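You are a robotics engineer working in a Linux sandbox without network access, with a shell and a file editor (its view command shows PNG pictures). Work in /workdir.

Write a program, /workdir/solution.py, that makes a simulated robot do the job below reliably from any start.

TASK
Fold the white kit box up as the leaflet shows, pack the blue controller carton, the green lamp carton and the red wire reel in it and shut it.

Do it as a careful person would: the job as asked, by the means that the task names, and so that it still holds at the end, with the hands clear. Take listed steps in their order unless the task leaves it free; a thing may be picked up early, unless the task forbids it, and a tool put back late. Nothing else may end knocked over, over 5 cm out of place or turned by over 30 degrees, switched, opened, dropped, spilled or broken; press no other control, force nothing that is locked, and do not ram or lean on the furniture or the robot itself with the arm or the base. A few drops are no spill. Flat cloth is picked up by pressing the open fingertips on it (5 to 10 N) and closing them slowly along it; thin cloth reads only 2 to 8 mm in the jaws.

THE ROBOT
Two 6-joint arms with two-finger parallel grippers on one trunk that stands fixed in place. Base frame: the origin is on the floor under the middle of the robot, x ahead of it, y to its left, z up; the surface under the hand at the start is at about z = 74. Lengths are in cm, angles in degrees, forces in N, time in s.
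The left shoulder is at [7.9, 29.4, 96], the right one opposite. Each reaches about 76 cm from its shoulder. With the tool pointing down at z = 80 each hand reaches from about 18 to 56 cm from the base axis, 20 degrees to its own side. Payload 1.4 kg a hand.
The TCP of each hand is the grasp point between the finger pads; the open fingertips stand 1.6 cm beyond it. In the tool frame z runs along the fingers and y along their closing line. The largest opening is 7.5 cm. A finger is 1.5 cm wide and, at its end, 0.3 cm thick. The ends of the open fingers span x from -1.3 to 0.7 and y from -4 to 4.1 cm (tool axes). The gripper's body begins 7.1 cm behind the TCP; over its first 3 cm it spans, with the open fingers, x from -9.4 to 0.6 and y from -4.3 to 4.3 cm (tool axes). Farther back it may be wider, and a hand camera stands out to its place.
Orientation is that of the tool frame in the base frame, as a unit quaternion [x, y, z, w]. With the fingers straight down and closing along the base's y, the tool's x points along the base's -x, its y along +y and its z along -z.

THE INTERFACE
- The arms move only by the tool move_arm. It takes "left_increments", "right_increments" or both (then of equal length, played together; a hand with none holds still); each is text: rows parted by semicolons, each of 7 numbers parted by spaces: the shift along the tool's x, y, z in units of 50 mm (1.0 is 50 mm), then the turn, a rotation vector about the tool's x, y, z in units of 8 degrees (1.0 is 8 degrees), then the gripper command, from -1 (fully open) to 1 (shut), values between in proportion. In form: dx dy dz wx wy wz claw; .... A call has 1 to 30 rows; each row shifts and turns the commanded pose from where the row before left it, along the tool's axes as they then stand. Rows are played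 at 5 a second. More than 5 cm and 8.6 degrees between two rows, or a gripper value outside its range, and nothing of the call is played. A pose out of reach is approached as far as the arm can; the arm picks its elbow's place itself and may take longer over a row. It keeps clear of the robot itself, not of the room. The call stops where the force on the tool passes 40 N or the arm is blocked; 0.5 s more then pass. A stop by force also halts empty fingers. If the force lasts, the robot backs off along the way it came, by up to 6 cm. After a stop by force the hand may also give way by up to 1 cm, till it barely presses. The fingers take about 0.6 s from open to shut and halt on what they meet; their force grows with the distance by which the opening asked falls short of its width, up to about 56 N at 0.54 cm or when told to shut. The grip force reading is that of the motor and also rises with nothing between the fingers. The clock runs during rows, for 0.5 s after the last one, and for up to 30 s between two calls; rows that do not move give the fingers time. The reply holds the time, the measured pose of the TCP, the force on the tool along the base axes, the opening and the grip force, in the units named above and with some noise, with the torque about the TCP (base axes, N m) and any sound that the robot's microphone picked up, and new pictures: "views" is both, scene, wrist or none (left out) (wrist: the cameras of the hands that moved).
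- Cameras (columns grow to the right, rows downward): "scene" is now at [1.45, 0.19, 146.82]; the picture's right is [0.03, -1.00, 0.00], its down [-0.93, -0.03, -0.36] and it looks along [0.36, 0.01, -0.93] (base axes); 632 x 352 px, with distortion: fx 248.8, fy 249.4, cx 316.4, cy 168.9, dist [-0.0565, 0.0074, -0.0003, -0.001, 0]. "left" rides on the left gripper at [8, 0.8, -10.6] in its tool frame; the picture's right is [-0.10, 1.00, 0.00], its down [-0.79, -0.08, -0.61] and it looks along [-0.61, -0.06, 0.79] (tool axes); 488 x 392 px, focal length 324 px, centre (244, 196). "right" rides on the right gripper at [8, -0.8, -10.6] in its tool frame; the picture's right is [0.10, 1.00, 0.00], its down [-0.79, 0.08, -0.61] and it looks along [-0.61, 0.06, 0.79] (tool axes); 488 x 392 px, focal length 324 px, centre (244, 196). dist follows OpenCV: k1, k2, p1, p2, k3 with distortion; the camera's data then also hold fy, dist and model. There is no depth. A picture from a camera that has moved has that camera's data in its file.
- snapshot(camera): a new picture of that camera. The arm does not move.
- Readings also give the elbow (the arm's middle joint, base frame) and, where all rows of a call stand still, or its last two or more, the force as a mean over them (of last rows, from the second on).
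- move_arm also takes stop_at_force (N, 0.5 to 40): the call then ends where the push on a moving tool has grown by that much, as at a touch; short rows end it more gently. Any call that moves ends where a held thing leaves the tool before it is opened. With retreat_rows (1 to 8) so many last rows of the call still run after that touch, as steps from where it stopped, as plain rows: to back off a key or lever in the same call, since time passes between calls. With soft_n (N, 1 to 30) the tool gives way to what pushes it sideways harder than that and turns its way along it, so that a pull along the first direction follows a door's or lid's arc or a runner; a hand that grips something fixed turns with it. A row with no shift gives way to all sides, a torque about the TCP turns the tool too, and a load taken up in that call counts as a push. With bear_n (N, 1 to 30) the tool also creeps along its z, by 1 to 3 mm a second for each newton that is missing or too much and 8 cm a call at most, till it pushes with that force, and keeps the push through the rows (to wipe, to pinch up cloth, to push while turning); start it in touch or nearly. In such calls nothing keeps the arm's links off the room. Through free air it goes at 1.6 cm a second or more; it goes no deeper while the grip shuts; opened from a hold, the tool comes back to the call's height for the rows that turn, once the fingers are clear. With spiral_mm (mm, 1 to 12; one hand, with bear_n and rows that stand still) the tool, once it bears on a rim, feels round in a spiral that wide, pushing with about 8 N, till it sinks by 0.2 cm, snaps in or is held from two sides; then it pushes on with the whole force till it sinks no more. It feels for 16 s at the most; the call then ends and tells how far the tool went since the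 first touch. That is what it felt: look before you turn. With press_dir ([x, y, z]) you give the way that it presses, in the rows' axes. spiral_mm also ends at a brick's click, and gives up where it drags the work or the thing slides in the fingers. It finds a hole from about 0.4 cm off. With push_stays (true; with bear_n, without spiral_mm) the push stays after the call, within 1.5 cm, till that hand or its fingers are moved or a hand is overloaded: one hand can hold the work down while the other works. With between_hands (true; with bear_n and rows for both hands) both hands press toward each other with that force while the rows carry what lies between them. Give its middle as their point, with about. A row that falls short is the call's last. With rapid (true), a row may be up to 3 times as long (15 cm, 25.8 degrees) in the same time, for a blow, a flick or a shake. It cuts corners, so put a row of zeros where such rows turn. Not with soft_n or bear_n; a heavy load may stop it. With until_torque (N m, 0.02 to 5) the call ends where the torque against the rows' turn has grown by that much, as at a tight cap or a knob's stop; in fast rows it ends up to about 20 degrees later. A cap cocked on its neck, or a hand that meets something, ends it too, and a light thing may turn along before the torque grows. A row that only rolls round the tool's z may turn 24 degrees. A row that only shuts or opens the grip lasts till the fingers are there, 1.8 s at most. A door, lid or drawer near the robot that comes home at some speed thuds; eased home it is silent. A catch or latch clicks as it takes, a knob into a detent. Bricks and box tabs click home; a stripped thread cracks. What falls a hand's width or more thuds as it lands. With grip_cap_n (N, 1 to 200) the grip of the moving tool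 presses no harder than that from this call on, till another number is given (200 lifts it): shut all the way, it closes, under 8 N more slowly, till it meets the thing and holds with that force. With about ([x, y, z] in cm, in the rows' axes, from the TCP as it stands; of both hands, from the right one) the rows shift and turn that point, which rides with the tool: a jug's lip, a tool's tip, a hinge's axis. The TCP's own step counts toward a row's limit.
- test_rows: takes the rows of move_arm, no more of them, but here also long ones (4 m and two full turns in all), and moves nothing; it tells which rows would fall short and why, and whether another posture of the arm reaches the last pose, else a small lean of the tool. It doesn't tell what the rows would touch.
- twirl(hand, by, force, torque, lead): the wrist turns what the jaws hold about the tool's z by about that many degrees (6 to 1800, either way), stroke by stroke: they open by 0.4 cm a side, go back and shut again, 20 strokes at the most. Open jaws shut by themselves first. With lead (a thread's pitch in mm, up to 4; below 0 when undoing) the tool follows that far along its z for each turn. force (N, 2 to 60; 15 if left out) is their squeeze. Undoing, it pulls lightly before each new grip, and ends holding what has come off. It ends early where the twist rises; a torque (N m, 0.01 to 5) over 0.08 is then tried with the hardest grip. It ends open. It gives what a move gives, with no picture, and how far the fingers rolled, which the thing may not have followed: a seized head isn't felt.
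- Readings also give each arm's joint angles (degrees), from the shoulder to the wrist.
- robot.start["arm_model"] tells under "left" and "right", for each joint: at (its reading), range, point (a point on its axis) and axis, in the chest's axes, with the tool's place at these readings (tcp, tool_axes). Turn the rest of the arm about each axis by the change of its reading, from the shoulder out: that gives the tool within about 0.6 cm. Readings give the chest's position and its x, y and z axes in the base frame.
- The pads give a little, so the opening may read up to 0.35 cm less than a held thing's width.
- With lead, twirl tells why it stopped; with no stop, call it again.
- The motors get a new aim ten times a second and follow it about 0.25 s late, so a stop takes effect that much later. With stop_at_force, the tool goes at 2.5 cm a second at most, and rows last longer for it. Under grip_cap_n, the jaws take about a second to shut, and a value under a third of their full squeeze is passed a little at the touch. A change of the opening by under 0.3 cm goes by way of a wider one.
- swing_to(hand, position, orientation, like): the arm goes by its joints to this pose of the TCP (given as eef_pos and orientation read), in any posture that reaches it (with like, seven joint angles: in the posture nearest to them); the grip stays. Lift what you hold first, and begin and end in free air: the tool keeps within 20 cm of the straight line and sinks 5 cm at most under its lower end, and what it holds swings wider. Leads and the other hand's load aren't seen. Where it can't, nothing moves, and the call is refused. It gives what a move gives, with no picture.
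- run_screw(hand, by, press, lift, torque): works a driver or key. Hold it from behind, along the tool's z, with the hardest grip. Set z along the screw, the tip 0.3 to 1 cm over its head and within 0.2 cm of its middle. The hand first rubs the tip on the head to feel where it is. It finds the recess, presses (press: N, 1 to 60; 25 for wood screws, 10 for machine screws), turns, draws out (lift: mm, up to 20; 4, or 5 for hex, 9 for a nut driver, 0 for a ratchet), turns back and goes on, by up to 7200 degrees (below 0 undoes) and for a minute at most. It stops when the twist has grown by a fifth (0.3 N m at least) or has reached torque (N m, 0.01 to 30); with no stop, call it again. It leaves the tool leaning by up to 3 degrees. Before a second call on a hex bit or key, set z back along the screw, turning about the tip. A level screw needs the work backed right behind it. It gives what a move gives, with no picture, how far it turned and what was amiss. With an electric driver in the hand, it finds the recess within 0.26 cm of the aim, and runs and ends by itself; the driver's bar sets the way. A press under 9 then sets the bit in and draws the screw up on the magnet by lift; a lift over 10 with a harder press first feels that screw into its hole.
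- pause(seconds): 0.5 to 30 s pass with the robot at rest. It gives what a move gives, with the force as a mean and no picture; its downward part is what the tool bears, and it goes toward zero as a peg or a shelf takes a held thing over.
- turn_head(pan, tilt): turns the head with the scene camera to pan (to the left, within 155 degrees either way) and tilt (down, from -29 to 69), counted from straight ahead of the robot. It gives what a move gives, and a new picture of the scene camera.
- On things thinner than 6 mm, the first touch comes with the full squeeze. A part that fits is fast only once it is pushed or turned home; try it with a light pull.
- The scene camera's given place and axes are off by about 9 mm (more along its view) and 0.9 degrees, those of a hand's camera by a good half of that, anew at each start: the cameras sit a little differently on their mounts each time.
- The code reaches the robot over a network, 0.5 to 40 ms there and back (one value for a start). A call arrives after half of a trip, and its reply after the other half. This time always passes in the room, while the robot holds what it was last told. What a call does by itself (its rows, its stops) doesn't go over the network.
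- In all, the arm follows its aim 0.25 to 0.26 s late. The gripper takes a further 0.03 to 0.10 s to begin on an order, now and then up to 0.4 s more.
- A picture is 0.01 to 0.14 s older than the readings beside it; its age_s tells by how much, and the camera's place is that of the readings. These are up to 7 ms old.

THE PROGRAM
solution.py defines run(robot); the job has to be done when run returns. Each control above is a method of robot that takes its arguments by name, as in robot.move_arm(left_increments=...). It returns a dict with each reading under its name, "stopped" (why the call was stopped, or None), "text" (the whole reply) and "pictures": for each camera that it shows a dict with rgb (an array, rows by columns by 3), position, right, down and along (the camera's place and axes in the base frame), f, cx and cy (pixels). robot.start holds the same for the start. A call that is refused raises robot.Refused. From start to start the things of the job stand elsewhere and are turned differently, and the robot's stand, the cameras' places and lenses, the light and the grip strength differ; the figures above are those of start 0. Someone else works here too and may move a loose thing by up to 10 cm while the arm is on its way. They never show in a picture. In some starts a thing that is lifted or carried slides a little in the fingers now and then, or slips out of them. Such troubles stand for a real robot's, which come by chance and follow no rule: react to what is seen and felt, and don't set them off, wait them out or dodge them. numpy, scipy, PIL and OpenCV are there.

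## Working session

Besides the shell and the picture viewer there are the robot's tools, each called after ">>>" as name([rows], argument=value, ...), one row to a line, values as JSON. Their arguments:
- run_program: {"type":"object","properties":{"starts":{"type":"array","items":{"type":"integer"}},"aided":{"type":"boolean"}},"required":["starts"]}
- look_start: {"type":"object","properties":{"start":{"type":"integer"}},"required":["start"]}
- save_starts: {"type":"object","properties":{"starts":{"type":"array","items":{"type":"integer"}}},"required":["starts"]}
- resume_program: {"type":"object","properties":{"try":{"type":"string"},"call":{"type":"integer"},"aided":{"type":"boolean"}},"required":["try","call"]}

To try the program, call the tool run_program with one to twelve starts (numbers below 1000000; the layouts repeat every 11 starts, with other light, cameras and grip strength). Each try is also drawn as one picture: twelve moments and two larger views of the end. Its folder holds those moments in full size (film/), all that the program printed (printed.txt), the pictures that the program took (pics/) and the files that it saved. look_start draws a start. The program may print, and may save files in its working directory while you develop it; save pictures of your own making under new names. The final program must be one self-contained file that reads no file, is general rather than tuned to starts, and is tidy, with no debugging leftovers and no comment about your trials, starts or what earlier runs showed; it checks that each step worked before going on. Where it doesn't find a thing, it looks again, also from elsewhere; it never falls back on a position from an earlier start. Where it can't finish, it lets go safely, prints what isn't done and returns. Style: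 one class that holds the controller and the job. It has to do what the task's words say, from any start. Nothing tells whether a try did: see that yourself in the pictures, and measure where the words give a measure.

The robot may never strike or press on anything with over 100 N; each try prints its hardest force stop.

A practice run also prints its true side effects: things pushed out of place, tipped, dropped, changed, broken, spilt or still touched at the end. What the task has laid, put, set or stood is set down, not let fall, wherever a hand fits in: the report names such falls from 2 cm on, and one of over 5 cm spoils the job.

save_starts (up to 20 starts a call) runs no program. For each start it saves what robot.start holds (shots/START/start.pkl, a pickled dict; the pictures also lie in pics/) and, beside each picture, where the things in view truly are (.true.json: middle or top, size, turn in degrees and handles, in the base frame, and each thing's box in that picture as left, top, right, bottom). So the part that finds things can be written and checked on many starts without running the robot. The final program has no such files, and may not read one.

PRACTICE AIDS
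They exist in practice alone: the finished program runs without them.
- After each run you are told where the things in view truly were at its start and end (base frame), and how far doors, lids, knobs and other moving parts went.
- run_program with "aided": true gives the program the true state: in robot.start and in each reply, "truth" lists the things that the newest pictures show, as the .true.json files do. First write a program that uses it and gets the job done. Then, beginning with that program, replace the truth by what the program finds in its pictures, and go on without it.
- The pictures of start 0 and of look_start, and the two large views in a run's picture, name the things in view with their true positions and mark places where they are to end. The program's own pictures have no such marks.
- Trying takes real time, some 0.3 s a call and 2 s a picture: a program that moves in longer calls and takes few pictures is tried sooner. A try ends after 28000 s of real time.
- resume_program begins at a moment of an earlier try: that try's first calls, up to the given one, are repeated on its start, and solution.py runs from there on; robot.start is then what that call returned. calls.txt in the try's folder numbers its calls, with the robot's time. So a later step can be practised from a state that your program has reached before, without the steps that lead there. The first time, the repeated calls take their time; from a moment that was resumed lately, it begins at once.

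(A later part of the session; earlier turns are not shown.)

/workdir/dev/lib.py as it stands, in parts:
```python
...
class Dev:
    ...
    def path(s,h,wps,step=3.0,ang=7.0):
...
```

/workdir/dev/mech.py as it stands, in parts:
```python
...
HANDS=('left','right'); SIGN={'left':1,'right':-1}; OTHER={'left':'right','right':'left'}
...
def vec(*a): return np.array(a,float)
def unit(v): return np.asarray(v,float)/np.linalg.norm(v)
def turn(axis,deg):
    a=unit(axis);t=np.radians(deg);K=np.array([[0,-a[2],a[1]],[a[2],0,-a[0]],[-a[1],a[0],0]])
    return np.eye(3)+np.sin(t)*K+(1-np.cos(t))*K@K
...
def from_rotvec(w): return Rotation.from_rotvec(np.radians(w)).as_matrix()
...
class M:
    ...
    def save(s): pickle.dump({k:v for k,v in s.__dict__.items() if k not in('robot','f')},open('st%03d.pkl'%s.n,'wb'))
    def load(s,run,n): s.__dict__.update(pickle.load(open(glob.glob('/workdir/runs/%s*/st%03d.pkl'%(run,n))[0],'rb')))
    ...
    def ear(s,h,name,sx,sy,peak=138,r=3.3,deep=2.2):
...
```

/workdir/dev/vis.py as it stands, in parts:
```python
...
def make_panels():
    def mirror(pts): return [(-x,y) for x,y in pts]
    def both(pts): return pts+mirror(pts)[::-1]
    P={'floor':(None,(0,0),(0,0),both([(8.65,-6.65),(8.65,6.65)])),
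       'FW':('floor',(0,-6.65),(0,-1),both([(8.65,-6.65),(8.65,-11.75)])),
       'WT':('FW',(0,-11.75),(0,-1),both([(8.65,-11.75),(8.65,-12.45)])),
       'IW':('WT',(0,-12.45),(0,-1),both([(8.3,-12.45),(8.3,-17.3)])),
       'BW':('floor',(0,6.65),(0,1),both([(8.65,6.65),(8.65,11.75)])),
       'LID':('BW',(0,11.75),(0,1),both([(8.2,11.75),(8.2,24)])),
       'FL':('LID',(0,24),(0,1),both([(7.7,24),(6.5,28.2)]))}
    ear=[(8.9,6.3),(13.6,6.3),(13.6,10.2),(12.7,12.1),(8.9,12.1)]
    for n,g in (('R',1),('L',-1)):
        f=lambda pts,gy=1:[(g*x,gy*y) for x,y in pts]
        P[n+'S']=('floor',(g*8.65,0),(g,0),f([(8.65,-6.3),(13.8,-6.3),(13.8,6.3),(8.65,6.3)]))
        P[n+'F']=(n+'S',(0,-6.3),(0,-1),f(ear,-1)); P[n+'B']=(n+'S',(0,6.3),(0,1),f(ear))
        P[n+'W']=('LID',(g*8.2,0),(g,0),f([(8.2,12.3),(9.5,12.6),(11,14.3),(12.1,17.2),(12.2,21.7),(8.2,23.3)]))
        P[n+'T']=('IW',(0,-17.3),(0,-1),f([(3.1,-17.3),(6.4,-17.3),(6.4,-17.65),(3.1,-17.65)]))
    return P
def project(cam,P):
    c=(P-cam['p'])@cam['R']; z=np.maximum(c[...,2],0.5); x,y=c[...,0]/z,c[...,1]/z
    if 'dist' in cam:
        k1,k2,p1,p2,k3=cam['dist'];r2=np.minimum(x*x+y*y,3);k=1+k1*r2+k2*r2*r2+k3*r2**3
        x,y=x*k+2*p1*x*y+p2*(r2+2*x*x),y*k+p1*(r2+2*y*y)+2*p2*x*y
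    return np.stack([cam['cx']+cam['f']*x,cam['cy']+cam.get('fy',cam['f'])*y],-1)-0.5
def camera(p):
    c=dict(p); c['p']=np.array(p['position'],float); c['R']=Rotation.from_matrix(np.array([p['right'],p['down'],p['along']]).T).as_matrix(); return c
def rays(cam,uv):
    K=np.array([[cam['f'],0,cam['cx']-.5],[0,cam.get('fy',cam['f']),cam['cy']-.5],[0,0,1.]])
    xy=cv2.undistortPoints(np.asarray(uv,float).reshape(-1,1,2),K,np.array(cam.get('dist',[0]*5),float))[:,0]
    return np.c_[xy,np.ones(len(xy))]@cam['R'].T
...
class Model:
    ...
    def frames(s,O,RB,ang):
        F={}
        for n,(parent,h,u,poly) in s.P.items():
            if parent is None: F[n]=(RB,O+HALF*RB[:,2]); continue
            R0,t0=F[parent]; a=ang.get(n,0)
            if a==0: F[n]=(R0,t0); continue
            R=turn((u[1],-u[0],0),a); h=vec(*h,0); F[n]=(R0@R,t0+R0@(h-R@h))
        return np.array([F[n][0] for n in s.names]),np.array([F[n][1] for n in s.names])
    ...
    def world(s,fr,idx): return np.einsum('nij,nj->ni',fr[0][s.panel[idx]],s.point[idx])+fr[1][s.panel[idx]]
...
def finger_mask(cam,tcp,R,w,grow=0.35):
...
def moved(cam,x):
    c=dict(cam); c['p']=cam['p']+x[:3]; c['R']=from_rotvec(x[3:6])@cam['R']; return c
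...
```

View /workdir/tmp/c14.png

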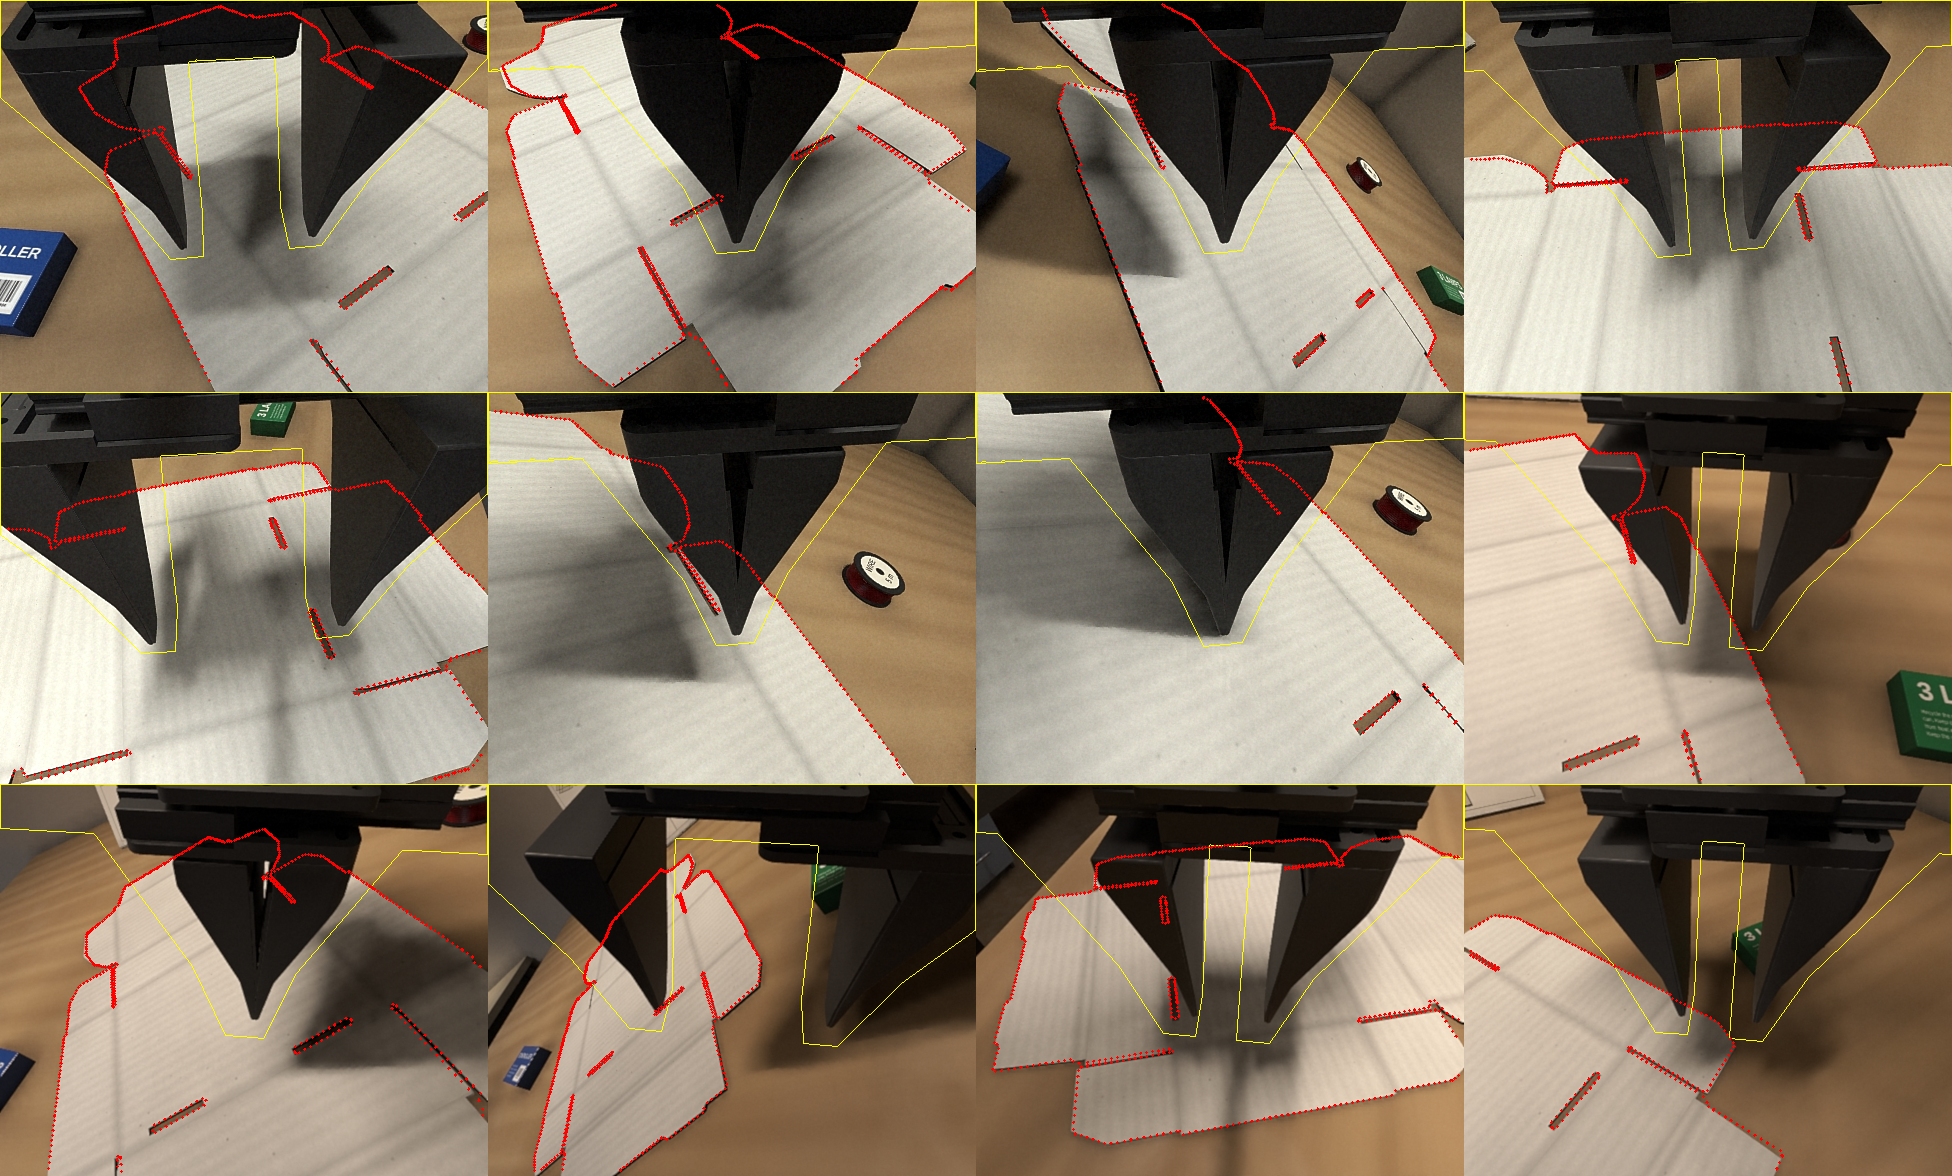

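```bash
cd /workdir; cat > dev/cal2.py <<'E'
import sys; sys.path.insert(0,'/workdir/dev')
from vis import *
M=Model(); out=pickle.load(open('/workdir/tmp/cal1.pkl','rb'))
S=40; u=np.arange(0,15,1/S)+0.5/S; v=np.arange(29,-19,-1/S)-0.5/S
acc=np.zeros((len(v),len(u))); ws=acc.copy(); E={}
for st,(O,RB,K,rows) in out.items():
    fr=M.frames(O,RB,{})
    for fn,h,x,(idx,tgt,n,w,e,H) in rows[:-1]:
        if h=='scene' or len(idx)<150: continue
        r=pickle.load(open(fn,'rb')); cam=camera(r['pictures'][h]); R=Rotation.from_quat(r[h+'_orientation']).as_matrix(); mask=finger_mask(cam,np.array(r[h+'_eef_pos']),R,r[h+'_width'],0.4)
        c=moved(cam,x); f=cam['rgb'].astype(np.float32); f=(f[...,2]-K[h][0]*f[...,0]); f=f/cv2.GaussianBlur(cv2.dilate(cv2.blur(f,(3,3)),np.ones((25,25))),(0,0),6).clip(15,None)
        for g in (1,-1):
            P=O+g*u[None,:,None]*RB[:,0]+v[:,None,None]*RB[:,1]+0.3*Z; m=project(c,P).astype(np.float32); d=np.linalg.norm(P-c['p'],axis=2)
            wt=cv2.remap((1-mask).astype(np.float32),m[...,0],m[...,1],cv2.INTER_NEAREST)*(20/d)**4*((P-c['p'])@c['R'][:,2]>3)
            acc+=wt*cv2.remap(f,m[...,0],m[...,1],cv2.INTER_LINEAR); ws+=wt
im=acc/(ws+1e-9); np.save('/workdir/tmp/mosaic.npy',im)
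o=cv2.cvtColor((im.clip(0,1.1)*220).astype(np.uint8),cv2.COLOR_GRAY2BGR)
for n,(_,_,_,poly) in M.P.items():
    for a,b in zip(poly,poly[1:]+poly[:1]): cv2.line(o,(int(a[0]*S),int((29-a[1])*S)),(int(b[0]*S),int((29-b[1])*S)),(0,0,255),1)
cv2.imwrite('/workdir/tmp/a.png',np.hstack([o[:960],o[960:]]))
from scipy.ndimage import gaussian_filter1d as gf
def scan(axis,at,a,b):
    t=np.arange(a,b,0.01); xs,ys=(t,t*0+at) if axis=='x' else (t*0+at,t)
    p=map_coordinates(im,[(29-ys)*S-.5,xs*S-.5],order=1); g=gf(p,4,order=1); k=[i for i in range(1,len(t)-1) if abs(g[i])>0.008 and abs(g[i])>=abs(g[i-1]) and abs(g[i])>abs(g[i+1])]
    return ' '.join('%.2f%s'%(t[i],'+-'[int(g[i]<0)]) for i in k)
for y in (-17,-16,-14,-13,-12.1,-11.9,-11.5,-11,-10.5,-10,-9,-8,-7,-5.9,0,7,9,10,10.5,11,11.5,12.1,12.5,13,13.5,14,15,16,17,18,19,20,21,21.5,22,22.5,23,23.6,24.3,25,26,27,27.8): print('y',y,scan('x',y,2,14.9),end=' | ')
print()
for x in (1,2.5,4,5,6,7.5,8.45,9.3,10,11,12,13): print('x',x,scan('y',x,-18.8,28.9))
E
python3 dev/cal2.py
```

```text
y -17 8.11- | y -16 8.17- 13.49- | y -14 8.27- | y -13 8.31- 13.50- | y -12.1 8.36- 8.94+ 12.64- | y -11.9 8.35- 8.93+ 12.72- | y -11.5 8.77- 8.95+ 12.93- | y -11 8.77- 8.94+ 13.18- | y -10.5 8.77- 8.94+ 13.43- | y -10 8.77- 8.94+ 13.60- | y -9 8.77- 8.95+ 13.60- | y -8 8.77- 8.94+ 13.60- | y -7 8.76- 8.95+ 13.61- | y -5.9 2.92- 6.54+ 6.77+ 13.80- | y 0 13.80- | y 7 8.64- 8.95+ 13.60- | y 9 8.64- 8.94+ 13.60- | y 10 8.63- 8.94+ 13.60- | y 10.5 8.64- 8.93+ 13.42- | y 11 8.64- 8.93+ 13.16- | y 11.5 8.64- 8.93+ 12.90- | y 12.1 8.26- 8.95+ 12.63- | y 12.5 9.08- | y 13 9.80- | y 13.5 10.30- | y 14 10.76- | y 15 11.42- | y 16 11.97- | y 17 12.48- | y 18 12.53- | y 19 12.51- | y 20 12.51- | y 21 12.49- | y 21.5 12.49- | y 22 11.41- 11.69- | y 22.5 10.07-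 | y 23 8.71- 8.83- 9.00- | y 23.6 8.25- | y 24.3 7.60- | y 25 7.41- | y 26 4.77+ 7.14- | y 27 4.71+ 6.85- | y 27.8 4.22+ 4.59+ 6.63- | 
x 1 -17.31+ 28.19-
x 2.5 -17.30+ 28.20-
x 4 -17.61+ -6.12- -5.67+ 26.13- 28.19-
x 5 -17.61+ -6.12- -5.67+ 28.20-
x 6 -17.61+ -6.12- -5.67+ 28.17-
x 7.5 -17.30+ 24.62-
x 8.45 -11.78+ 11.75- 12.35+ 23.17-
x 9.3 -12.24+ 12.11- 12.67+ 22.85-
x 10 -12.24+ 12.11- 13.17+ 22.58-
x 11 -12.24+ 12.11- 14.37+ 22.18-
x 12 -16.75- -12.24+ -12.11+ 12.12- 16.06+ 21.79-
x 13 -17.16- -16.39+ -13.54+ -11.33+ 11.31-
```

View /workdir/tmp/a.png

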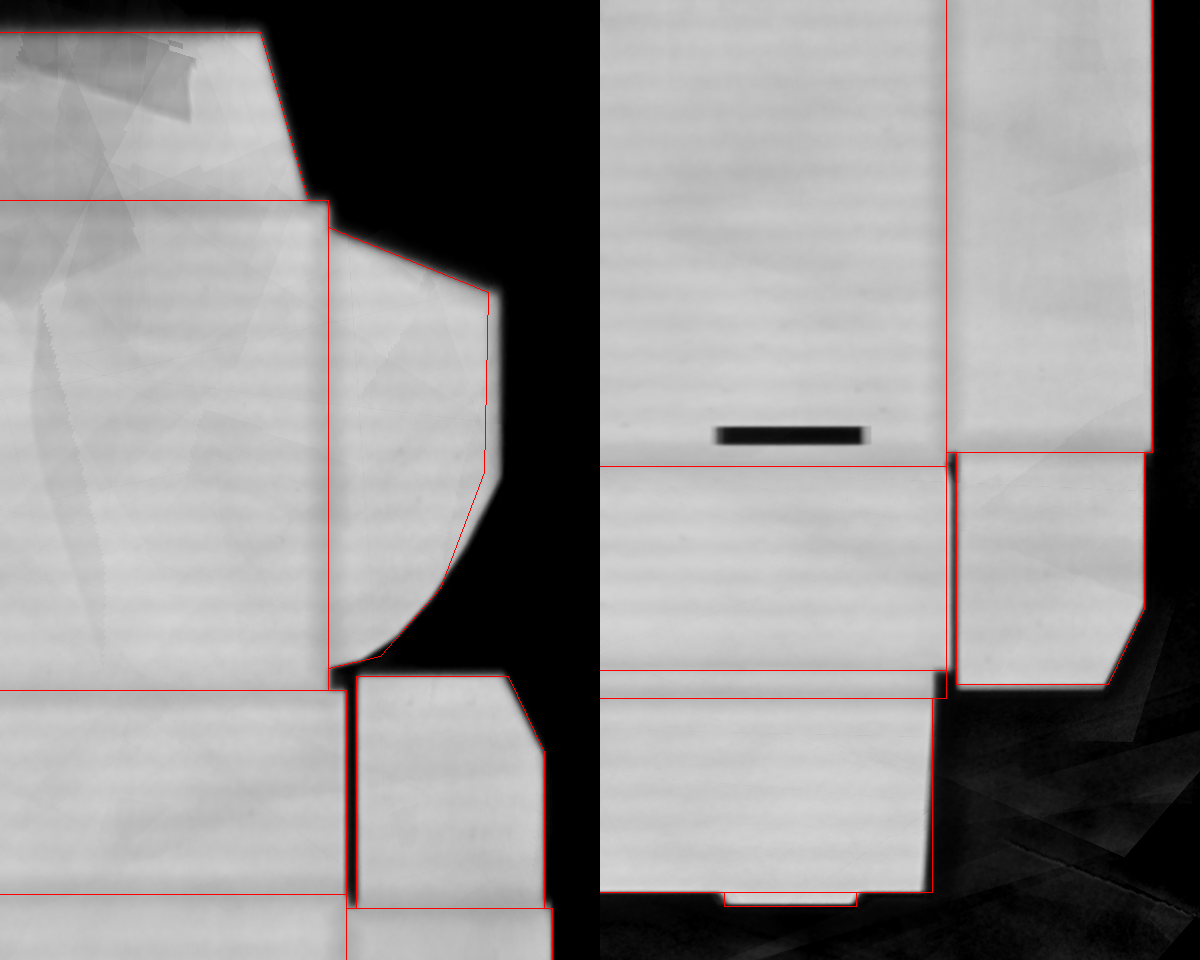

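```bash
cd /workdir; python3 - <<'E'
s=open('dev/vis.py').read()
s=s.replace("both([(8.65,-6.65),(8.65,-11.75)])","both([(8.78,-6.65),(8.78,-11.75)])").replace("both([(8.65,-11.75),(8.65,-12.45)])","both([(8.35,-11.75),(8.35,-12.45)])").replace("both([(8.3,-12.45),(8.3,-17.3)])","both([(8.35,-12.45),(8.1,-17.3)])")
s=s.replace("both([(8.2,11.75),(8.2,24)])","both([(8.25,11.75),(8.25,24)])").replace("both([(7.7,24),(6.5,28.2)])","both([(7.68,24),(6.52,28.2)])")
s=s.replace("    ear=[(8.9,6.3),(13.6,6.3),(13.6,10.2),(12.7,12.1),(8.9,12.1)]\n","    ear=lambda e:[(8.95,6.3),(13.6,6.3),(13.6,10.15),(12.6,e),(8.95,e)]\n").replace("f(ear,-1)","f(ear(12.25),-1)").replace("f(ear))","f(ear(12.1)))")
s=s.replace("(g*8.2,0),(g,0),f([(8.2,12.3),(9.5,12.6),(11,14.3),(12.1,17.2),(12.2,21.7),(8.2,23.3)])","(g*8.25,0),(g,0),f([(8.25,12.3),(9.1,12.5),(9.9,13.07),(10.9,14.2),(11.95,15.95),(12.5,17.05),(12.5,21.6),(8.25,23.25)])")
s=s.replace("[(3.1,-17.3),(6.4,-17.3),(6.4,-17.65),(3.1,-17.65)]","[(3.05,-17.3),(6.47,-17.3),(6.4,-17.6),(3.12,-17.6)]")
open('dev/vis.py','w').write(s)
E
python3 dev/cal1.py > tmp/o.txt; awk '/^14 scene/,/^17 scene/' tmp/o.txt | cut -c1-75 | head -24; python3 - <<'E'
import pickle
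r=pickle.load(open('/workdir/runs/046_start14/r000.pkl','rb'))
import numpy as np
for h in ('left','right'):
    for k,v in r['arm_model'][h].items(): print(h,k,np.round(v,2).tolist())
print(r.keys())
E
```

```text
14 scene (np.float32(0.551265), np.float32(0.80591816))
r002 s [ 0.49 -0.32 -1.39 -0.32 -0.25 -0.19] 599 0.88 0.08 0.19s
14 left (np.float32(0.5987262), np.float32(0.9107448))
r003 l [ 0.93  0.01 -0.68  2.9  -1.7  -2.57] 256 0.91 0.19 0.20s
r004 l [ 1.14  0.15 -0.53  2.39 -0.74 -2.42] 135 0.96 0.13 0.17s
r005 l [ 0.58 -0.45 -0.66  3.27 -1.51 -2.5 ] 150 0.93 0.18 0.15s
r006 l [ 0.7  -0.22 -0.67  3.08 -1.26 -2.21] 191 0.99 0.24 0.13s
r007 l [ 0.86 -0.16 -0.92  3.1  -2.18 -2.44] 397 0.89 0.24 0.25s
r008 l [ 0.68 -0.29 -1.15  3.1  -2.94 -1.35] 131 0.88 0.13 0.13s
r009 l [ 0.69 -0.33 -1.14  2.74 -2.84 -1.51] 97 0.99 0.10 0.11s
r010 l [ 0.77 -0.65 -0.96  3.22 -2.06 -1.32] 180 0.97 0.10 0.18s
r011 l [ 0.73 -0.46 -0.79  3.6  -1.97 -1.27] 233 0.84 0.14 0.21s
r012 l [ 0.8  -0.05 -0.84  2.55 -1.94 -2.53] 173 0.93 0.25 0.16s
r013 l [ 0.59 -0.91 -0.71  2.05 -2.88 -2.16] 150 0.85 0.16 0.14s
r014 l [-0.02 -1.48 -0.28  2.07 -2.33 -2.7 ] 153 0.95 0.15 0.14s
r015 l [-0.47 -1.54  0.15  2.81 -1.9  -2.56] 117 0.87 0.10 0.12s
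r016 l [ 0.66 -1.27 -0.03  2.86 -2.45 -2.45] 191 0.96 0.14 0.14s
r017 l [ 0.38  0.33 -0.97  3.16 -1.28 -2.44] 147 0.95 0.20 0.11s
r018 l [ 0.72 -0.18 -0.85  3.48 -2.74 -2.14] 276 0.88 0.14 0.18s
r019 l [-0.17  0.37 -0.44  2.02 -2.1  -2.52] 38 0.92 0.05 0.07s
r020 l [ 0.84  0.18 -1.02  2.58 -2.04 -2.38] 326 0.90 0.14 0.15s
r021 l [ 0.63 -0.52 -1.4   2.71 -2.81 -1.61] 92 0.83 0.09 0.09s
r028 l [ 0.89 -0.49 -0.97  2.25 -2.77 -1.19] 74 0.89 0.10 0.08s
14 right (np.float32(0.5073684), np.float32(0.8251968))
left at [30.36, 14.58, 0.0, 86.52, 78.58, 89.57, 29.97]
left range [[-148.0, 173.0], [-88.0, 118.0], [0.0, 0.0], [2.0, 175.0], [-88.0, 88.0], [2.0, 178.0], [-118.0, 118.0]]
left point [[6.0, 30.0, -4.09], [7.72, 28.99, 0.0], [7.72, 28.99, 0.0], [13.46, 25.63, 25.55], [35.2, 12.89, 26.72], [38.64, 10.87, 19.34], [35.24, 12.84, 15.79]]
left axis [[0.0, 0.0, -1.0], [0.51, 0.86, 0.0], [0.0, 0.0, 0.0], [0.51, 0.86, 0.0], [0.51, 0.86, 0.0], [0.86, -0.51, 0.01], [-0.0, 0.01, 1.0]]Traceback (most recent call last):
  File "<stdin>", line 5, in <module>
    return _wrapfunc(a, 'round', decimals=decimals, out=out)
    return _wrapit(obj, method, *args, **kwds)
    result = getattr(arr, method)(*args, **kwds)
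numpy._core._exceptions._UFuncOutputCastingError: Cannot cast ufunc 'multiply' output from dtype('float64') to dtype('bool') with casting rule 'same_kind'
```

```bash
cd /workdir; cat > dev/cal3.py <<'E'
import sys; sys.path.insert(0,'/workdir/dev')
from vis import *
from mech import STIFF
from scipy.optimize import least_squares
M=Model(); out=pickle.load(open('/workdir/tmp/cal1.pkl','rb'))
def arm(r,h):
    m=r['arm_model'][h]; ax=np.array(m['axis'])[JOINTS]; c=vec(0,0,96)
    return dict(at=np.array(m['at'])[JOINTS],point=np.array(m['point'])[JOINTS]+c,axis=ax/np.linalg.norm(ax,axis=1)[:,None],tcp=m['tcp']+c,axes=Rotation.from_matrix(np.array(m['tool_axes']).T).as_matrix())
def fk(m,q):
    R=np.eye(3); t=np.zeros(3); P=[]; A=[]
    for pt,ax,a in zip(m['point'],m['axis'],q-m['at']):
        P.append(R@pt+t); A.append(R@ax); Ri=turn(ax,a); t=t+R@(pt-Ri@pt); R=R@Ri
    return R@m['tcp']+t,R@m['axes'],np.array(P),np.array(A)
def load(st,h):
    O,RB,K,rows=out[st]; m=arm(pickle.load(open('/workdir/runs/046_start%d/r000.pkl'%st,'rb')),h); V=[]; fr=M.frames(O,RB,{}); qp=m['at']
    for fn,hh,x,(idx,tgt,n,w,e,H) in rows:
        if hh!=h: continue
        r=pickle.load(open(fn,'rb')); cam=camera(r['pictures'][h]); q=np.array(r[h+'_joint angles'])[JOINTS]; p=np.array(r[h+'_eef_pos']); R=Rotation.from_quat(r[h+'_orientation']).as_matrix()
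        _,_,P,A=fk(m,q); ok=(abs(e)<1)&(w>0.3)
        hand=p+R@vec(1,0,-11); mass=[(P[1]+P[2])/2,(P[2]+P[3])/2,P[3],P[4],hand]; kg=[1.0,0.8,0.4,0.4,0.9]
        tau=np.array([sum(A[j]@np.cross((c-P[j])/100,-9.81*k*Z) for i,(c,k) in enumerate(zip(mass,kg)) if i+1>=j) for j in range(6)])
        V.append(dict(fn=fn[-8:-4],cam=cam,q=q,p=p,R=R,P=P,A=A,W=M.world(fr,idx[ok]),tgt=tgt[ok],n=n[ok],tau=tau,dir=np.sign(q-qp)*(abs(q-qp)>0.5),x=x,H=H,F=np.array(r[h+'_ft_force']),w=r[h+'_width'])); qp=q
    return O,RB,V
def true_tool(v,dq):
    R=np.eye(3); t=np.zeros(3)
    for pt,ax,a in zip(v['P'],v['A'],dq):
        Ri=turn(ax,a); t=t+R@(pt-Ri@pt); R=R@Ri
    return R,t
def camera_of(v,x,O):
    R,t=true_tool(v,x[:6]+x[12:18]*v['tau']+x[18:24]*v['dir']); c=dict(v['cam'])
    Rb=from_rotvec(x[24:27]); R,t=Rb@R,Rb@(t-O)+O+x[27:30]
    c['p']=R@(v['cam']['p']+v['R']@x[6:9])+t; c['R']=R@v['R']@from_rotvec(x[9:12])@v['R'].T@v['cam']['R']; return c,R,t
def solve(V,O,sig):
    free=sig>0
    def full(y): x=np.zeros(30); x[free]=y; return x
    def res(y):
        x=full(y); return np.concatenate([((project(camera_of(v,x,O)[0],v['W'][::2])-v['tgt'][::2])*v['n'][::2]).sum(1)/4 for v in V]+[y/sig[free]])
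    r=least_squares(res,np.zeros(free.sum()),method='lm'); return full(r.x),np.sqrt(np.mean(r.fun[:-free.sum()]**2))*4
def local_error(v,x,O):
    c=camera_of(v,x,O)[0]; own=moved(v['cam'],v['x']); tip=(v['p']+TIP*v['R'][:,2]-v['cam']['p'])@v['cam']['R']
    return (c['p']+c['R']@tip)-(own['p']+own['R']@tip)
if __name__=='__main__':
  base=np.r_[[2]*6,[.3]*3,[.3]*3,[0]*12,0,0,.3,.05,.05,.02]
  for st in (0,2,14,17):
    for h in HANDS:
        O,RB,V=load(st,h); V=[v for v in V[:-1] if len(v['W'])>90]
        for name in ('off','sag','dir','both','base'):
            sig=base.copy()
            if name in('sag','both','base'): sig[12:18]=[0,.3,.3,2,2,2]
            if name in('dir','both','base'): sig[18:24]=.3
            if name=='base': sig[24:30]=[1,1,1,1,1,1]
            x,rms=solve(V,O,sig); E=np.array([local_error(v,x,O) for v in V])
            print(st,h[0],name,'px %.2f'%rms,'tip',E.std(0).round(2),'off',x[:6].round(1),'mnt',x[6:12].round(1),*([x[13:18].round(2),x[18:24].round(2)] if name=='both' else []))
E
python3 dev/cal3.py
```

```text
0 l off px 1.22 tip [0.11 0.09 0.13] off [ 0.4  0.2 -0.2 -0.1  2.   3. ] mnt [-0.1  0.1 -0.2  0.  -0.4 -0.1]
0 l sag px 1.17 tip [0.1  0.09 0.13] off [ 0.4 -0.1 -0.3 -0.1  1.9  2.9] mnt [-0.1  0.1 -0.2 -0.  -0.2 -0.1]
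0 l dir px 1.05 tip [0.07 0.1  0.13] off [ 0.3  0.2 -0.3 -0.   1.9  2.7] mnt [-0.2  0.1 -0.2 -0.1 -0.3 -0.1]
0 l both px 1.01 tip [0.07 0.09 0.12] off [ 0.3 -0.4 -0.3 -0.3  1.9  2.7] mnt [-0.2  0.1 -0.2 -0.1 -0.1 -0.1] [ 0.03  0.07  0.46  0.44 -0.18] [-0.08 -0.06 -0.   -0.05 -0.15 -0.08]
0 l base px 0.92 tip [0.07 0.09 0.11] off [ 0.1  1.2 -0.9 -0.3  1.7  2.6] mnt [-0.2  0.1 -0.2 -0.1  0.2 -0.1]
0 r off px 1.39 tip [0.14 0.11 0.13] off [-1.   0.8 -0.3  1.4 -0.9 -1.4] mnt [ 0.2  0.2 -0.4  0.9  0.2 -0.1]
0 r sag px 1.34 tip [0.14 0.11 0.12] off [-1.1  0.8 -0.4  2.  -1.  -1.5] mnt [ 0.2  0.3 -0.3  0.9  0.2 -0.1]
0 r dir px 1.20 tip [0.14 0.13 0.15] off [-1.   0.8 -0.1  1.1 -1.  -1.4] mnt [ 0.1  0.3 -0.5  0.8  0.3 -0.1]
0 r both px 1.12 tip [0.15 0.11 0.14] off [-1.1  0.7 -0.4  1.6 -1.1 -1.6] mnt [ 0.1  0.3 -0.3  0.8  0.5 -0.1] [-0.01  0.    1.01  0.41  0.01] [-0.1   0.07  0.08 -0.   -0.13 -0.12]
0 r base px 0.95 tip [0.15 0.11 0.1 ] off [-0.3  0.2  0.1  1.7 -1.1 -1.5] mnt [ 0.1  0.1 -0.4  0.6  0.3 -0.1]
2 l off px 1.56 tip [0.22 0.1  0.16] off [ 1.9 -0.4  0.8 -4.   1.4 -1.9] mnt [ 0.3 -0.1 -0.8  0.2 -0.7  0.1]
2 l sag px 1.44 tip [0.2  0.1  0.15] off [ 2.  -1.3  1.4 -4.6  1.6 -1.7] mnt [ 0.2 -0.1 -0.9  0.3 -0.5  0.1]
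2 l dir px 1.51 tip [0.2  0.1  0.16] off [ 1.9 -0.7  1.1 -4.1  1.4 -1.8] mnt [ 0.3 -0.1 -0.8  0.1 -0.6  0.1]
2 l both px 1.39 tip [0.2  0.1  0.15] off [ 2.  -1.2  1.2 -4.8  1.7 -1.7] mnt [ 0.2 -0.1 -0.9  0.3 -0.6  0.1] [ 0.04  0.1  -0.97 -0.09  1.24] [ 0.03 -0.08 -0.1  -0.1  -0.01  0.07]
2 l base px 0.91 tip [0.11 0.08 0.11] off [ 1.2  0.3 -0.2 -4.7  1.7 -1.7] mnt [-0.  -0.2 -0.5  0.1  0.   0.1]
2 r off px 1.78 tip [0.23 0.17 0.24] off [-1.7  0.4  1.3 -1.7 -2.9 -0.3] mnt [ 0.8  0.3 -0.8  0.1 -1.3 -0.1]
2 r sag px 1.68 tip [0.2  0.14 0.25] off [-1.8 -1.1  1.4 -1.4 -3.  -0.4] mnt [ 0.7  0.3 -0.5  0.2 -0.6 -0.1]
2 r dir px 1.44 tip [0.2  0.17 0.25] off [-1.6  0.1  1.5 -1.8 -2.9 -0.3] mnt [ 0.7  0.3 -0.7  0.2 -1.1 -0.1]
2 r both px 1.33 tip [0.16 0.14 0.25] off [-1.7 -1.1  1.1 -1.6 -3.  -0.4] mnt [ 0.7  0.3 -0.5  0.1 -0.4 -0.1] [ 0.06  0.12  1.07  0.93 -0.72] [-0.12  0.04  0.07 -0.06 -0.19 -0.2 ]
2 r base px 0.95 tip [0.15 0.14 0.2 ] off [-1.2  0.5  0.  -0.6 -3.1 -0.3] mnt [ 0.6  0.3 -0.5 -0.  -0.2 -0.1]
14 l off px 1.39 tip [0.09 0.12 0.13] off [ 0.9  0.2  0.  -0.2  3.  -1.5] mnt [-0.8 -0.1  0.6 -0.3 -0.5  0. ]
14 l sag px 1.28 tip [0.1  0.11 0.13] off [ 1.  -0.2 -0.  -0.3  3.  -1.5] mnt [-0.8 -0.1  0.6 -0.3 -0.2  0. ]
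14 l dir px 1.33 tip [0.09 0.12 0.13] off [ 0.9  0.3 -0.1 -0.2  2.9 -1.6] mnt [-0.8 -0.1  0.6 -0.3 -0.4  0. ]
14 l both px 1.17 tip [0.09 0.11 0.12] off [ 1.  -0.4 -0.2 -0.2  2.9 -1.6] mnt [-0.8 -0.1  0.6 -0.4 -0.2  0. ] [0.05 0.04 0.8  0.23 0.29] [-0.09 -0.01  0.05  0.01 -0.11 -0.08]
14 l base px 0.98 tip [0.09 0.11 0.11] off [ 0.7  0.7 -0.4 -0.2  2.9 -1.6] mnt [-0.7 -0.   0.5 -0.2 -0.1  0. ]
14 r off px 1.31 tip [0.08 0.09 0.13] off [-0.2  0.3  0.5 -0.8  0.4  0.7] mnt [ 0.4  0.6 -0.7  0.2 -0.8 -0.1]
14 r sag px 1.23 tip [0.08 0.1  0.13] off [-0.3 -0.4  0.7 -0.6  0.3  0.7] mnt [ 0.5  0.6 -0.6  0.4 -0.7 -0.1]
14 r dir px 1.15 tip [0.07 0.1  0.14] off [-0.2  0.1  0.7 -0.9  0.4  0.7] mnt [ 0.4  0.6 -0.6  0.3 -0.7 -0.1]
14 r both px 1.08 tip [0.07 0.1  0.14] off [-0.3 -0.7  0.7 -1.   0.3  0.7] mnt [ 0.4  0.7 -0.5  0.3 -0.5 -0.1] [0.05 0.04 0.65 0.58 0.18] [-0.06 -0.03 -0.   -0.04 -0.13 -0.12]
14 r base px 0.89 tip [0.08 0.08 0.08] off [ 0.1  0.1  0.1 -0.   0.2  0.7] mnt [ 0.3  0.6 -0.6  0.3 -0.3 -0.1]
17 l off px 1.29 tip [0.16 0.12 0.22] off [-0.9  0.3  0.4 -1.1 -1.8 -0.7] mnt [-0.4 -0.1 -0.9 -0.2 -1.3  0. ]
17 l sag px 1.19 tip [0.14 0.1  0.21] off [-0.8 -0.7  0.4 -1.5 -1.7 -0.6] mnt [-0.5 -0.1 -0.8 -0.1 -0.8  0. ]
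17 l dir px 1.21 tip [0.14 0.12 0.22] off [-0.9  0.2  0.3 -0.9 -1.9 -0.8] mnt [-0.5 -0.1 -0.8 -0.2 -1.3  0. ]
17 l both px 1.02 tip [0.13 0.1  0.21] off [-0.8 -1.   0.3 -1.5 -1.8 -0.8] mnt [-0.6 -0.1 -0.7 -0.2 -0.7  0. ] [ 0.05  0.19  0.5   0.66 -0.78] [-0.07 -0.06  0.01 -0.05 -0.11 -0.12]
17 l base px 0.90 tip [0.11 0.11 0.21] off [-0.4  1.2 -0.5 -2.  -1.8 -0.7] mnt [-0.6 -0.1 -0.7 -0.  -0.5  0. ]
17 r off px 1.70 tip [0.11 0.17 0.18] off [-2.7  1.2 -0.7  2.8 -3.4  1.2] mnt [ 0.2  0.1  0.3  0.3 -0.5 -0. ]
17 r sag px 1.55 tip [0.12 0.18 0.17] off [-2.8  0.4 -0.5  3.3 -3.6  1.1] mnt [ 0.2  0.1  0.4  0.6 -0.1 -0. ]
17 r dir px 1.41 tip [0.13 0.17 0.17] off [-2.8  0.9 -0.5  2.7 -3.6  0.9] mnt [ 0.1  0.2  0.3  0.5 -0.3 -0. ]
17 r both px 1.34 tip [0.15 0.18 0.17] off [-2.8  0.4 -0.5  2.9 -3.7  0.9] mnt [ 0.2  0.2  0.4  0.6 -0.1 -0. ] [ 0.04 -0.01  1.18  0.41 -0.77] [-0.12 -0.02 -0.   -0.06 -0.2  -0.21]
17 r base px 0.85 tip [0.08 0.1  0.13] off [-1.5  0.4 -0.1  2.6 -4.   0.9] mnt [ 0.4  0.   0.   0.2 -0.2 -0. ]
```

```bash
cd /workdir; cat > dev/cal4.py <<'E'
import sys; sys.path.insert(0,'/workdir/dev')
from cal3 import *
G=dict(off=[2]*6,mp=[.4]*3,mr=[.3]*3,yaw=[.3],br=[1]*3,bp=[1]*3,sag=[0,.3,.3,2,2,2],dir=[.3]*6,f=[.02],c=[3,3],k=[.03],len=[.5]*3,sin=[1]*6,gain=[.02]*6,tilt=[.5]*6)
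def split(y,use):
    x={k:np.zeros(len(v)) for k,v in G.items()}; i=0
    for k in use: n=len(G[k]); x[k]=y[i:i+n]*G[k]; i+=n
    return x
def cam2(v,x,O):
    q=v['q']-[0,40,80,45,90,0]; dq=x['off']+x['sag']*v['tau']+x['dir']*v['dir']+x['gain']*q
    R,t=true_tool(v,dq); c=dict(v['cam']); P=v['P']; A=v['A']
    t=t+x['len'][0]*unit(P[2]-P[1])+x['len'][1]*unit(P[3]-P[2])+x['len'][2]*A[1]
    Rb=from_rotvec(x['br']); R,t=Rb@R,Rb@(t-P[0])+P[0]+x['bp']; Rb=turn(Z,x['yaw'][0]); R,t=Rb@R,Rb@(t-O)+O
    c['p']=R@(v['cam']['p']+v['R']@x['mp'])+t; c['R']=R@v['R']@from_rotvec(x['mr'])@v['R'].T@v['cam']['R']
    c['f']=c['f']*(1+x['f'][0]); c['cx']=c['cx']+x['c'][0]; c['cy']=c['cy']+x['c'][1]; c['dist']=[x['k'][0],0,0,0,0]; return c
def solve2(V,O,use):
    def res(y):
        x=split(y,use); return np.concatenate([((project(cam2(v,x,O),v['W'][::2])-v['tgt'][::2])*v['n'][::2]).sum(1)/4 for v in V]+[y])
    n=sum(len(G[k]) for k in use); r=least_squares(res,np.zeros(n),method='lm'); return split(r.x,use),np.sqrt(np.mean(r.fun[:-n]**2))*4
if __name__=='__main__':
  B=['off','mp','mr','yaw']
  for st in (0,2,14,17):
    for h in HANDS:
        O,RB,V=load(st,h); V=[v for v in V[:-1] if len(v['W'])>90]; s='%d %s '%(st,h[0])
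        for ex in ([],['br'],['bp'],['f'],['len'],['gain'],['br','bp'],['br','bp','dir'],['br','bp','dir','f'],['br','bp','dir','len'],['br','bp','dir','gain']):
            x,rms=solve2(V,O,B+ex); s+='%s %.2f | '%(''.join(ex),rms)
        x,rms=solve2(V,O,B+['br','bp','dir','f','c','k','len','gain','sag']); print(s,'all %.2f'%rms); print('   ',{k:x[k].round(3 if k in('f','gain') else 2).tolist() for k in ('br','bp','dir','f','c','k','len','gain')})
E
time python3 dev/cal4.py
```

```text
0 l  1.23 | br 1.14 | bp 1.20 | f 1.22 | len 1.22 | gain 1.16 | brbp 1.13 | brbpdir 0.97 | brbpdirf 0.95 | brbpdirlen 0.95 | brbpdirgain 0.91 |  all 0.82
    {'br': [-0.36, -1.42, 0.02], 'bp': [-0.29, -0.37, -0.28], 'dir': [-0.1, -0.02, 0.03, -0.03, -0.08, -0.1], 'f': [0.012], 'c': [-0.41, -0.06], 'k': [-0.0], 'len': [0.15, -0.18, 0.14], 'gain': [0.009, -0.009, -0.003, -0.009, -0.011, 0.0]}
0 r  1.55 | br 1.31 | bp 1.25 | f 1.53 | len 1.38 | gain 1.30 | brbp 1.15 | brbpdir 0.98 | brbpdirf 0.98 | brbpdirlen 0.97 | brbpdirgain 0.94 |  all 0.89
    {'br': [-0.33, -0.57, 0.0], 'bp': [1.02, -0.42, -0.25], 'dir': [-0.08, 0.05, 0.06, -0.03, -0.09, -0.1], 'f': [-0.002], 'c': [-0.84, 1.54], 'k': [0.0], 'len': [0.28, -0.09, 0.13], 'gain': [0.006, 0.002, -0.01, -0.009, -0.006, 0.003]}
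2 l  2.06 | br 1.88 | bp 1.10 | f 2.03 | len 1.67 | gain 1.18 | brbp 1.06 | brbpdir 0.94 | brbpdirf 0.94 | brbpdirlen 0.91 | brbpdirgain 0.89 |  all 0.83
    {'br': [-0.73, -0.86, -0.16], 'bp': [-1.21, 0.09, -0.09], 'dir': [-0.1, -0.05, -0.04, -0.05, -0.11, -0.03], 'f': [0.005], 'c': [0.03, 2.89], 'k': [0.0], 'len': [-0.01, -0.29, 0.05], 'gain': [0.015, -0.002, 0.001, 0.004, -0.002, -0.002]}
2 r  1.78 | br 1.37 | bp 1.75 | f 1.78 | len 1.57 | gain 1.61 | brbp 1.35 | brbpdir 0.98 | brbpdirf 0.99 | brbpdirlen 0.97 | brbpdirgain 0.93 |  all 0.89
    {'br': [-0.16, -1.1, -0.19], 'bp': [-0.21, -0.57, -0.81], 'dir': [-0.11, -0.01, 0.02, -0.05, -0.2, -0.23], 'f': [-0.005], 'c': [-1.2, 0.03], 'k': [0.01], 'len': [0.26, -0.12, 0.24], 'gain': [-0.005, -0.015, -0.009, -0.009, 0.006, 0.001]}
14 l  1.53 | br 1.23 | bp 1.30 | f 1.51 | len 1.44 | gain 1.31 | brbp 1.15 | brbpdir 1.06 | brbpdirf 1.06 | brbpdirlen 1.02 | brbpdirgain 1.00 |  all 0.84
    {'br': [-0.51, -1.44, -0.1], 'bp': [0.07, -0.39, -0.79], 'dir': [-0.08, -0.02, 0.06, 0.01, -0.12, -0.09], 'f': [0.016], 'c': [-1.06, 0.45], 'k': [-0.0], 'len': [0.05, -0.35, -0.09], 'gain': [0.009, -0.004, 0.005, -0.009, -0.002, 0.002]}
14 r  1.31 | br 1.10 | bp 1.29 | f 1.29 | len 1.23 | gain 1.25 | brbp 1.05 | brbpdir 0.92 | brbpdirf 0.91 | brbpdirlen 0.91 | brbpdirgain 0.87 |  all 0.84
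    {'br': [0.09, -1.21, 0.01], 'bp': [0.2, -0.33, -0.45], 'dir': [-0.06, -0.04, -0.01, -0.03, -0.11, -0.11], 'f': [-0.004], 'c': [-1.02, -1.07], 'k': [-0.01], 'len': [0.13, -0.08, 0.15], 'gain': [0.011, 0.002, -0.005, -0.001, -0.001, 0.001]}
17 l  1.29 | br 1.14 | bp 1.28 | f 1.28 | len 1.13 | gain 1.22 | brbp 1.13 | brbpdir 1.01 | brbpdirf 0.99 | brbpdirlen 0.93 | brbpdirgain 0.91 |  all 0.82
    {'br': [-0.62, -1.28, 0.04], 'bp': [-0.02, 0.6, 0.27], 'dir': [-0.09, -0.03, 0.03, -0.03, -0.13, -0.12], 'f': [0.003], 'c': [0.36, -0.9], 'k': [0.01], 'len': [0.14, -0.12, -0.13], 'gain': [0.004, -0.022, 0.0, -0.002, -0.009, 0.002]}
17 r  2.13 | br 1.66 | bp 1.43 | f 2.12 | len 1.94 | gain 1.51 | brbp 1.20 | brbpdir 0.93 | brbpdirf 0.93 | brbpdirlen 0.89 | brbpdirgain 0.87 |  all 0.79
    {'br': [-0.6, -0.78, -0.21], 'bp': [1.67, -0.49, -0.22], 'dir': [-0.12, -0.01, 0.05, -0.02, -0.04, -0.21], 'f': [-0.001], 'c': [-0.6, 0.7], 'k': [-0.0], 'len': [0.1, -0.18, 0.21], 'gain': [0.008, -0.003, -0.008, 0.001, 0.002, 0.001]}
real	0m56.113s
user	0m56.157s
sys	0m0.103s
```

```bash
cd /workdir
cat > dev/cal5.py <<'E'
import sys; sys.path.insert(0,'/workdir/dev')
from cal4 import *
ims=[]
for st in (0,2,14,17):
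    for h in HANDS:
        O,RB,V=load(st,h); V0=V; V=[v for v in V[:-1] if len(v['W'])>90]
        x,rms=solve2(V,O,['off','mp','mr','yaw','br','bp','dir']); row=[]; s='%d %s mp %s mr %s'%(st,h[0],x['mp'].round(2),x['mr'].round(2))
        for w in (7.5,0):
            vs=[v for v in V0 if abs(v['w']-w)<0.3]; g=np.max([cv2.GaussianBlur(v['cam']['rgb'].astype(np.float32).mean(2),(0,0),0.7) for v in vs],0); v=vs[0]
            c=dict(v['cam']); c['p']=(c['p']-v['p'])@v['R']+x['mp']; c['R']=from_rotvec(x['mr'])@v['R'].T@c['R']
            for sg in ((1,-1) if w else (0,)):
                uv=project(c,vec(0.6,sg*(w/2+0.1),1.6)); u0,v0=(uv-[25,25]).astype(int); win=g[v0:v0+60,u0:u0+50]
                lo,hi=np.percentile(win,[3,70]); ys,xs=np.nonzero(win<(lo+hi)/2); top=ys<=ys.min()+2; tip=vec(xs[top].mean()+u0,ys.min()+v0)
                d=rays(c,tip[None])[0]; P=c['p']+d*(1.6-c['p'][2])/d[2]; s+=' | %.2f %s'%(v['w'],P[:2].round(2))
                im=cv2.cvtColor(cv2.resize(win,None,fx=4,fy=4).astype(np.uint8),cv2.COLOR_GRAY2BGR); cv2.circle(im,tuple(((uv-[u0,v0]+.5)*4).astype(int)),3,(0,0,255),-1); row.append(im)
        print(s); ims.append(np.hstack(row))
cv2.imwrite('/workdir/tmp/a.png',np.vstack([np.hstack(ims[i:i+2]) for i in range(0,8,2)]))
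E
python3 dev/cal5.py
```

```text
0 l mp [-0.23  0.09 -0.3 ] mr [-0.03 -0.16 -0.07] | 7.51 [0.53 3.95] | 7.51 [ 0.53 -3.95] | 0.00 [0.54 0.02]
0 r mp [ 0.17  0.13 -0.41] mr [ 0.5   0.3  -0.05] | 7.51 [0.21 4.12] | 7.51 [ 1.12 -3.07] | 0.00 [0.24 0.07]
2 l mp [-0.04 -0.27 -0.57] mr [ 0.   -0.13  0.07] | 7.49 [1.9  2.72] | 7.49 [ 0.45 -4.02] | 0.00 [ 0.48 -0.04]
2 r mp [ 0.55  0.26 -0.69] mr [-0.07 -0.7  -0.05] | 7.49 [0.51 4.11] | 7.49 [ 1.97 -2.8 ] | 0.00 [0.5  0.13]
14 l mp [-0.79 -0.02  0.49] mr [-0.14 -0.42  0.01] | 7.50 [0.51 3.89] | 7.50 [ 0.42 -4.06] | 0.00 [ 0.47 -0.04]
14 r mp [ 0.29  0.58 -0.67] mr [ 0.14 -0.37 -0.04] | 7.50 [0.36 4.15] | 7.50 [ 1.92 -3.  ] | 0.00 [0.38 0.12]
17 l mp [-0.62 -0.09 -0.86] mr [-0.11 -0.99  0.01] | 7.50 [0.55 3.95] | 7.50 [ 0.55 -4.02] | 0.00 [ 0.55 -0.02]
17 r mp [ 0.33  0.05 -0.03] mr [ 0.22 -0.58 -0.01] | 7.50 [0.43 3.89] | 7.50 [ 1.31 -3.32] | 0.00 [ 0.59 -0.1 ]
```

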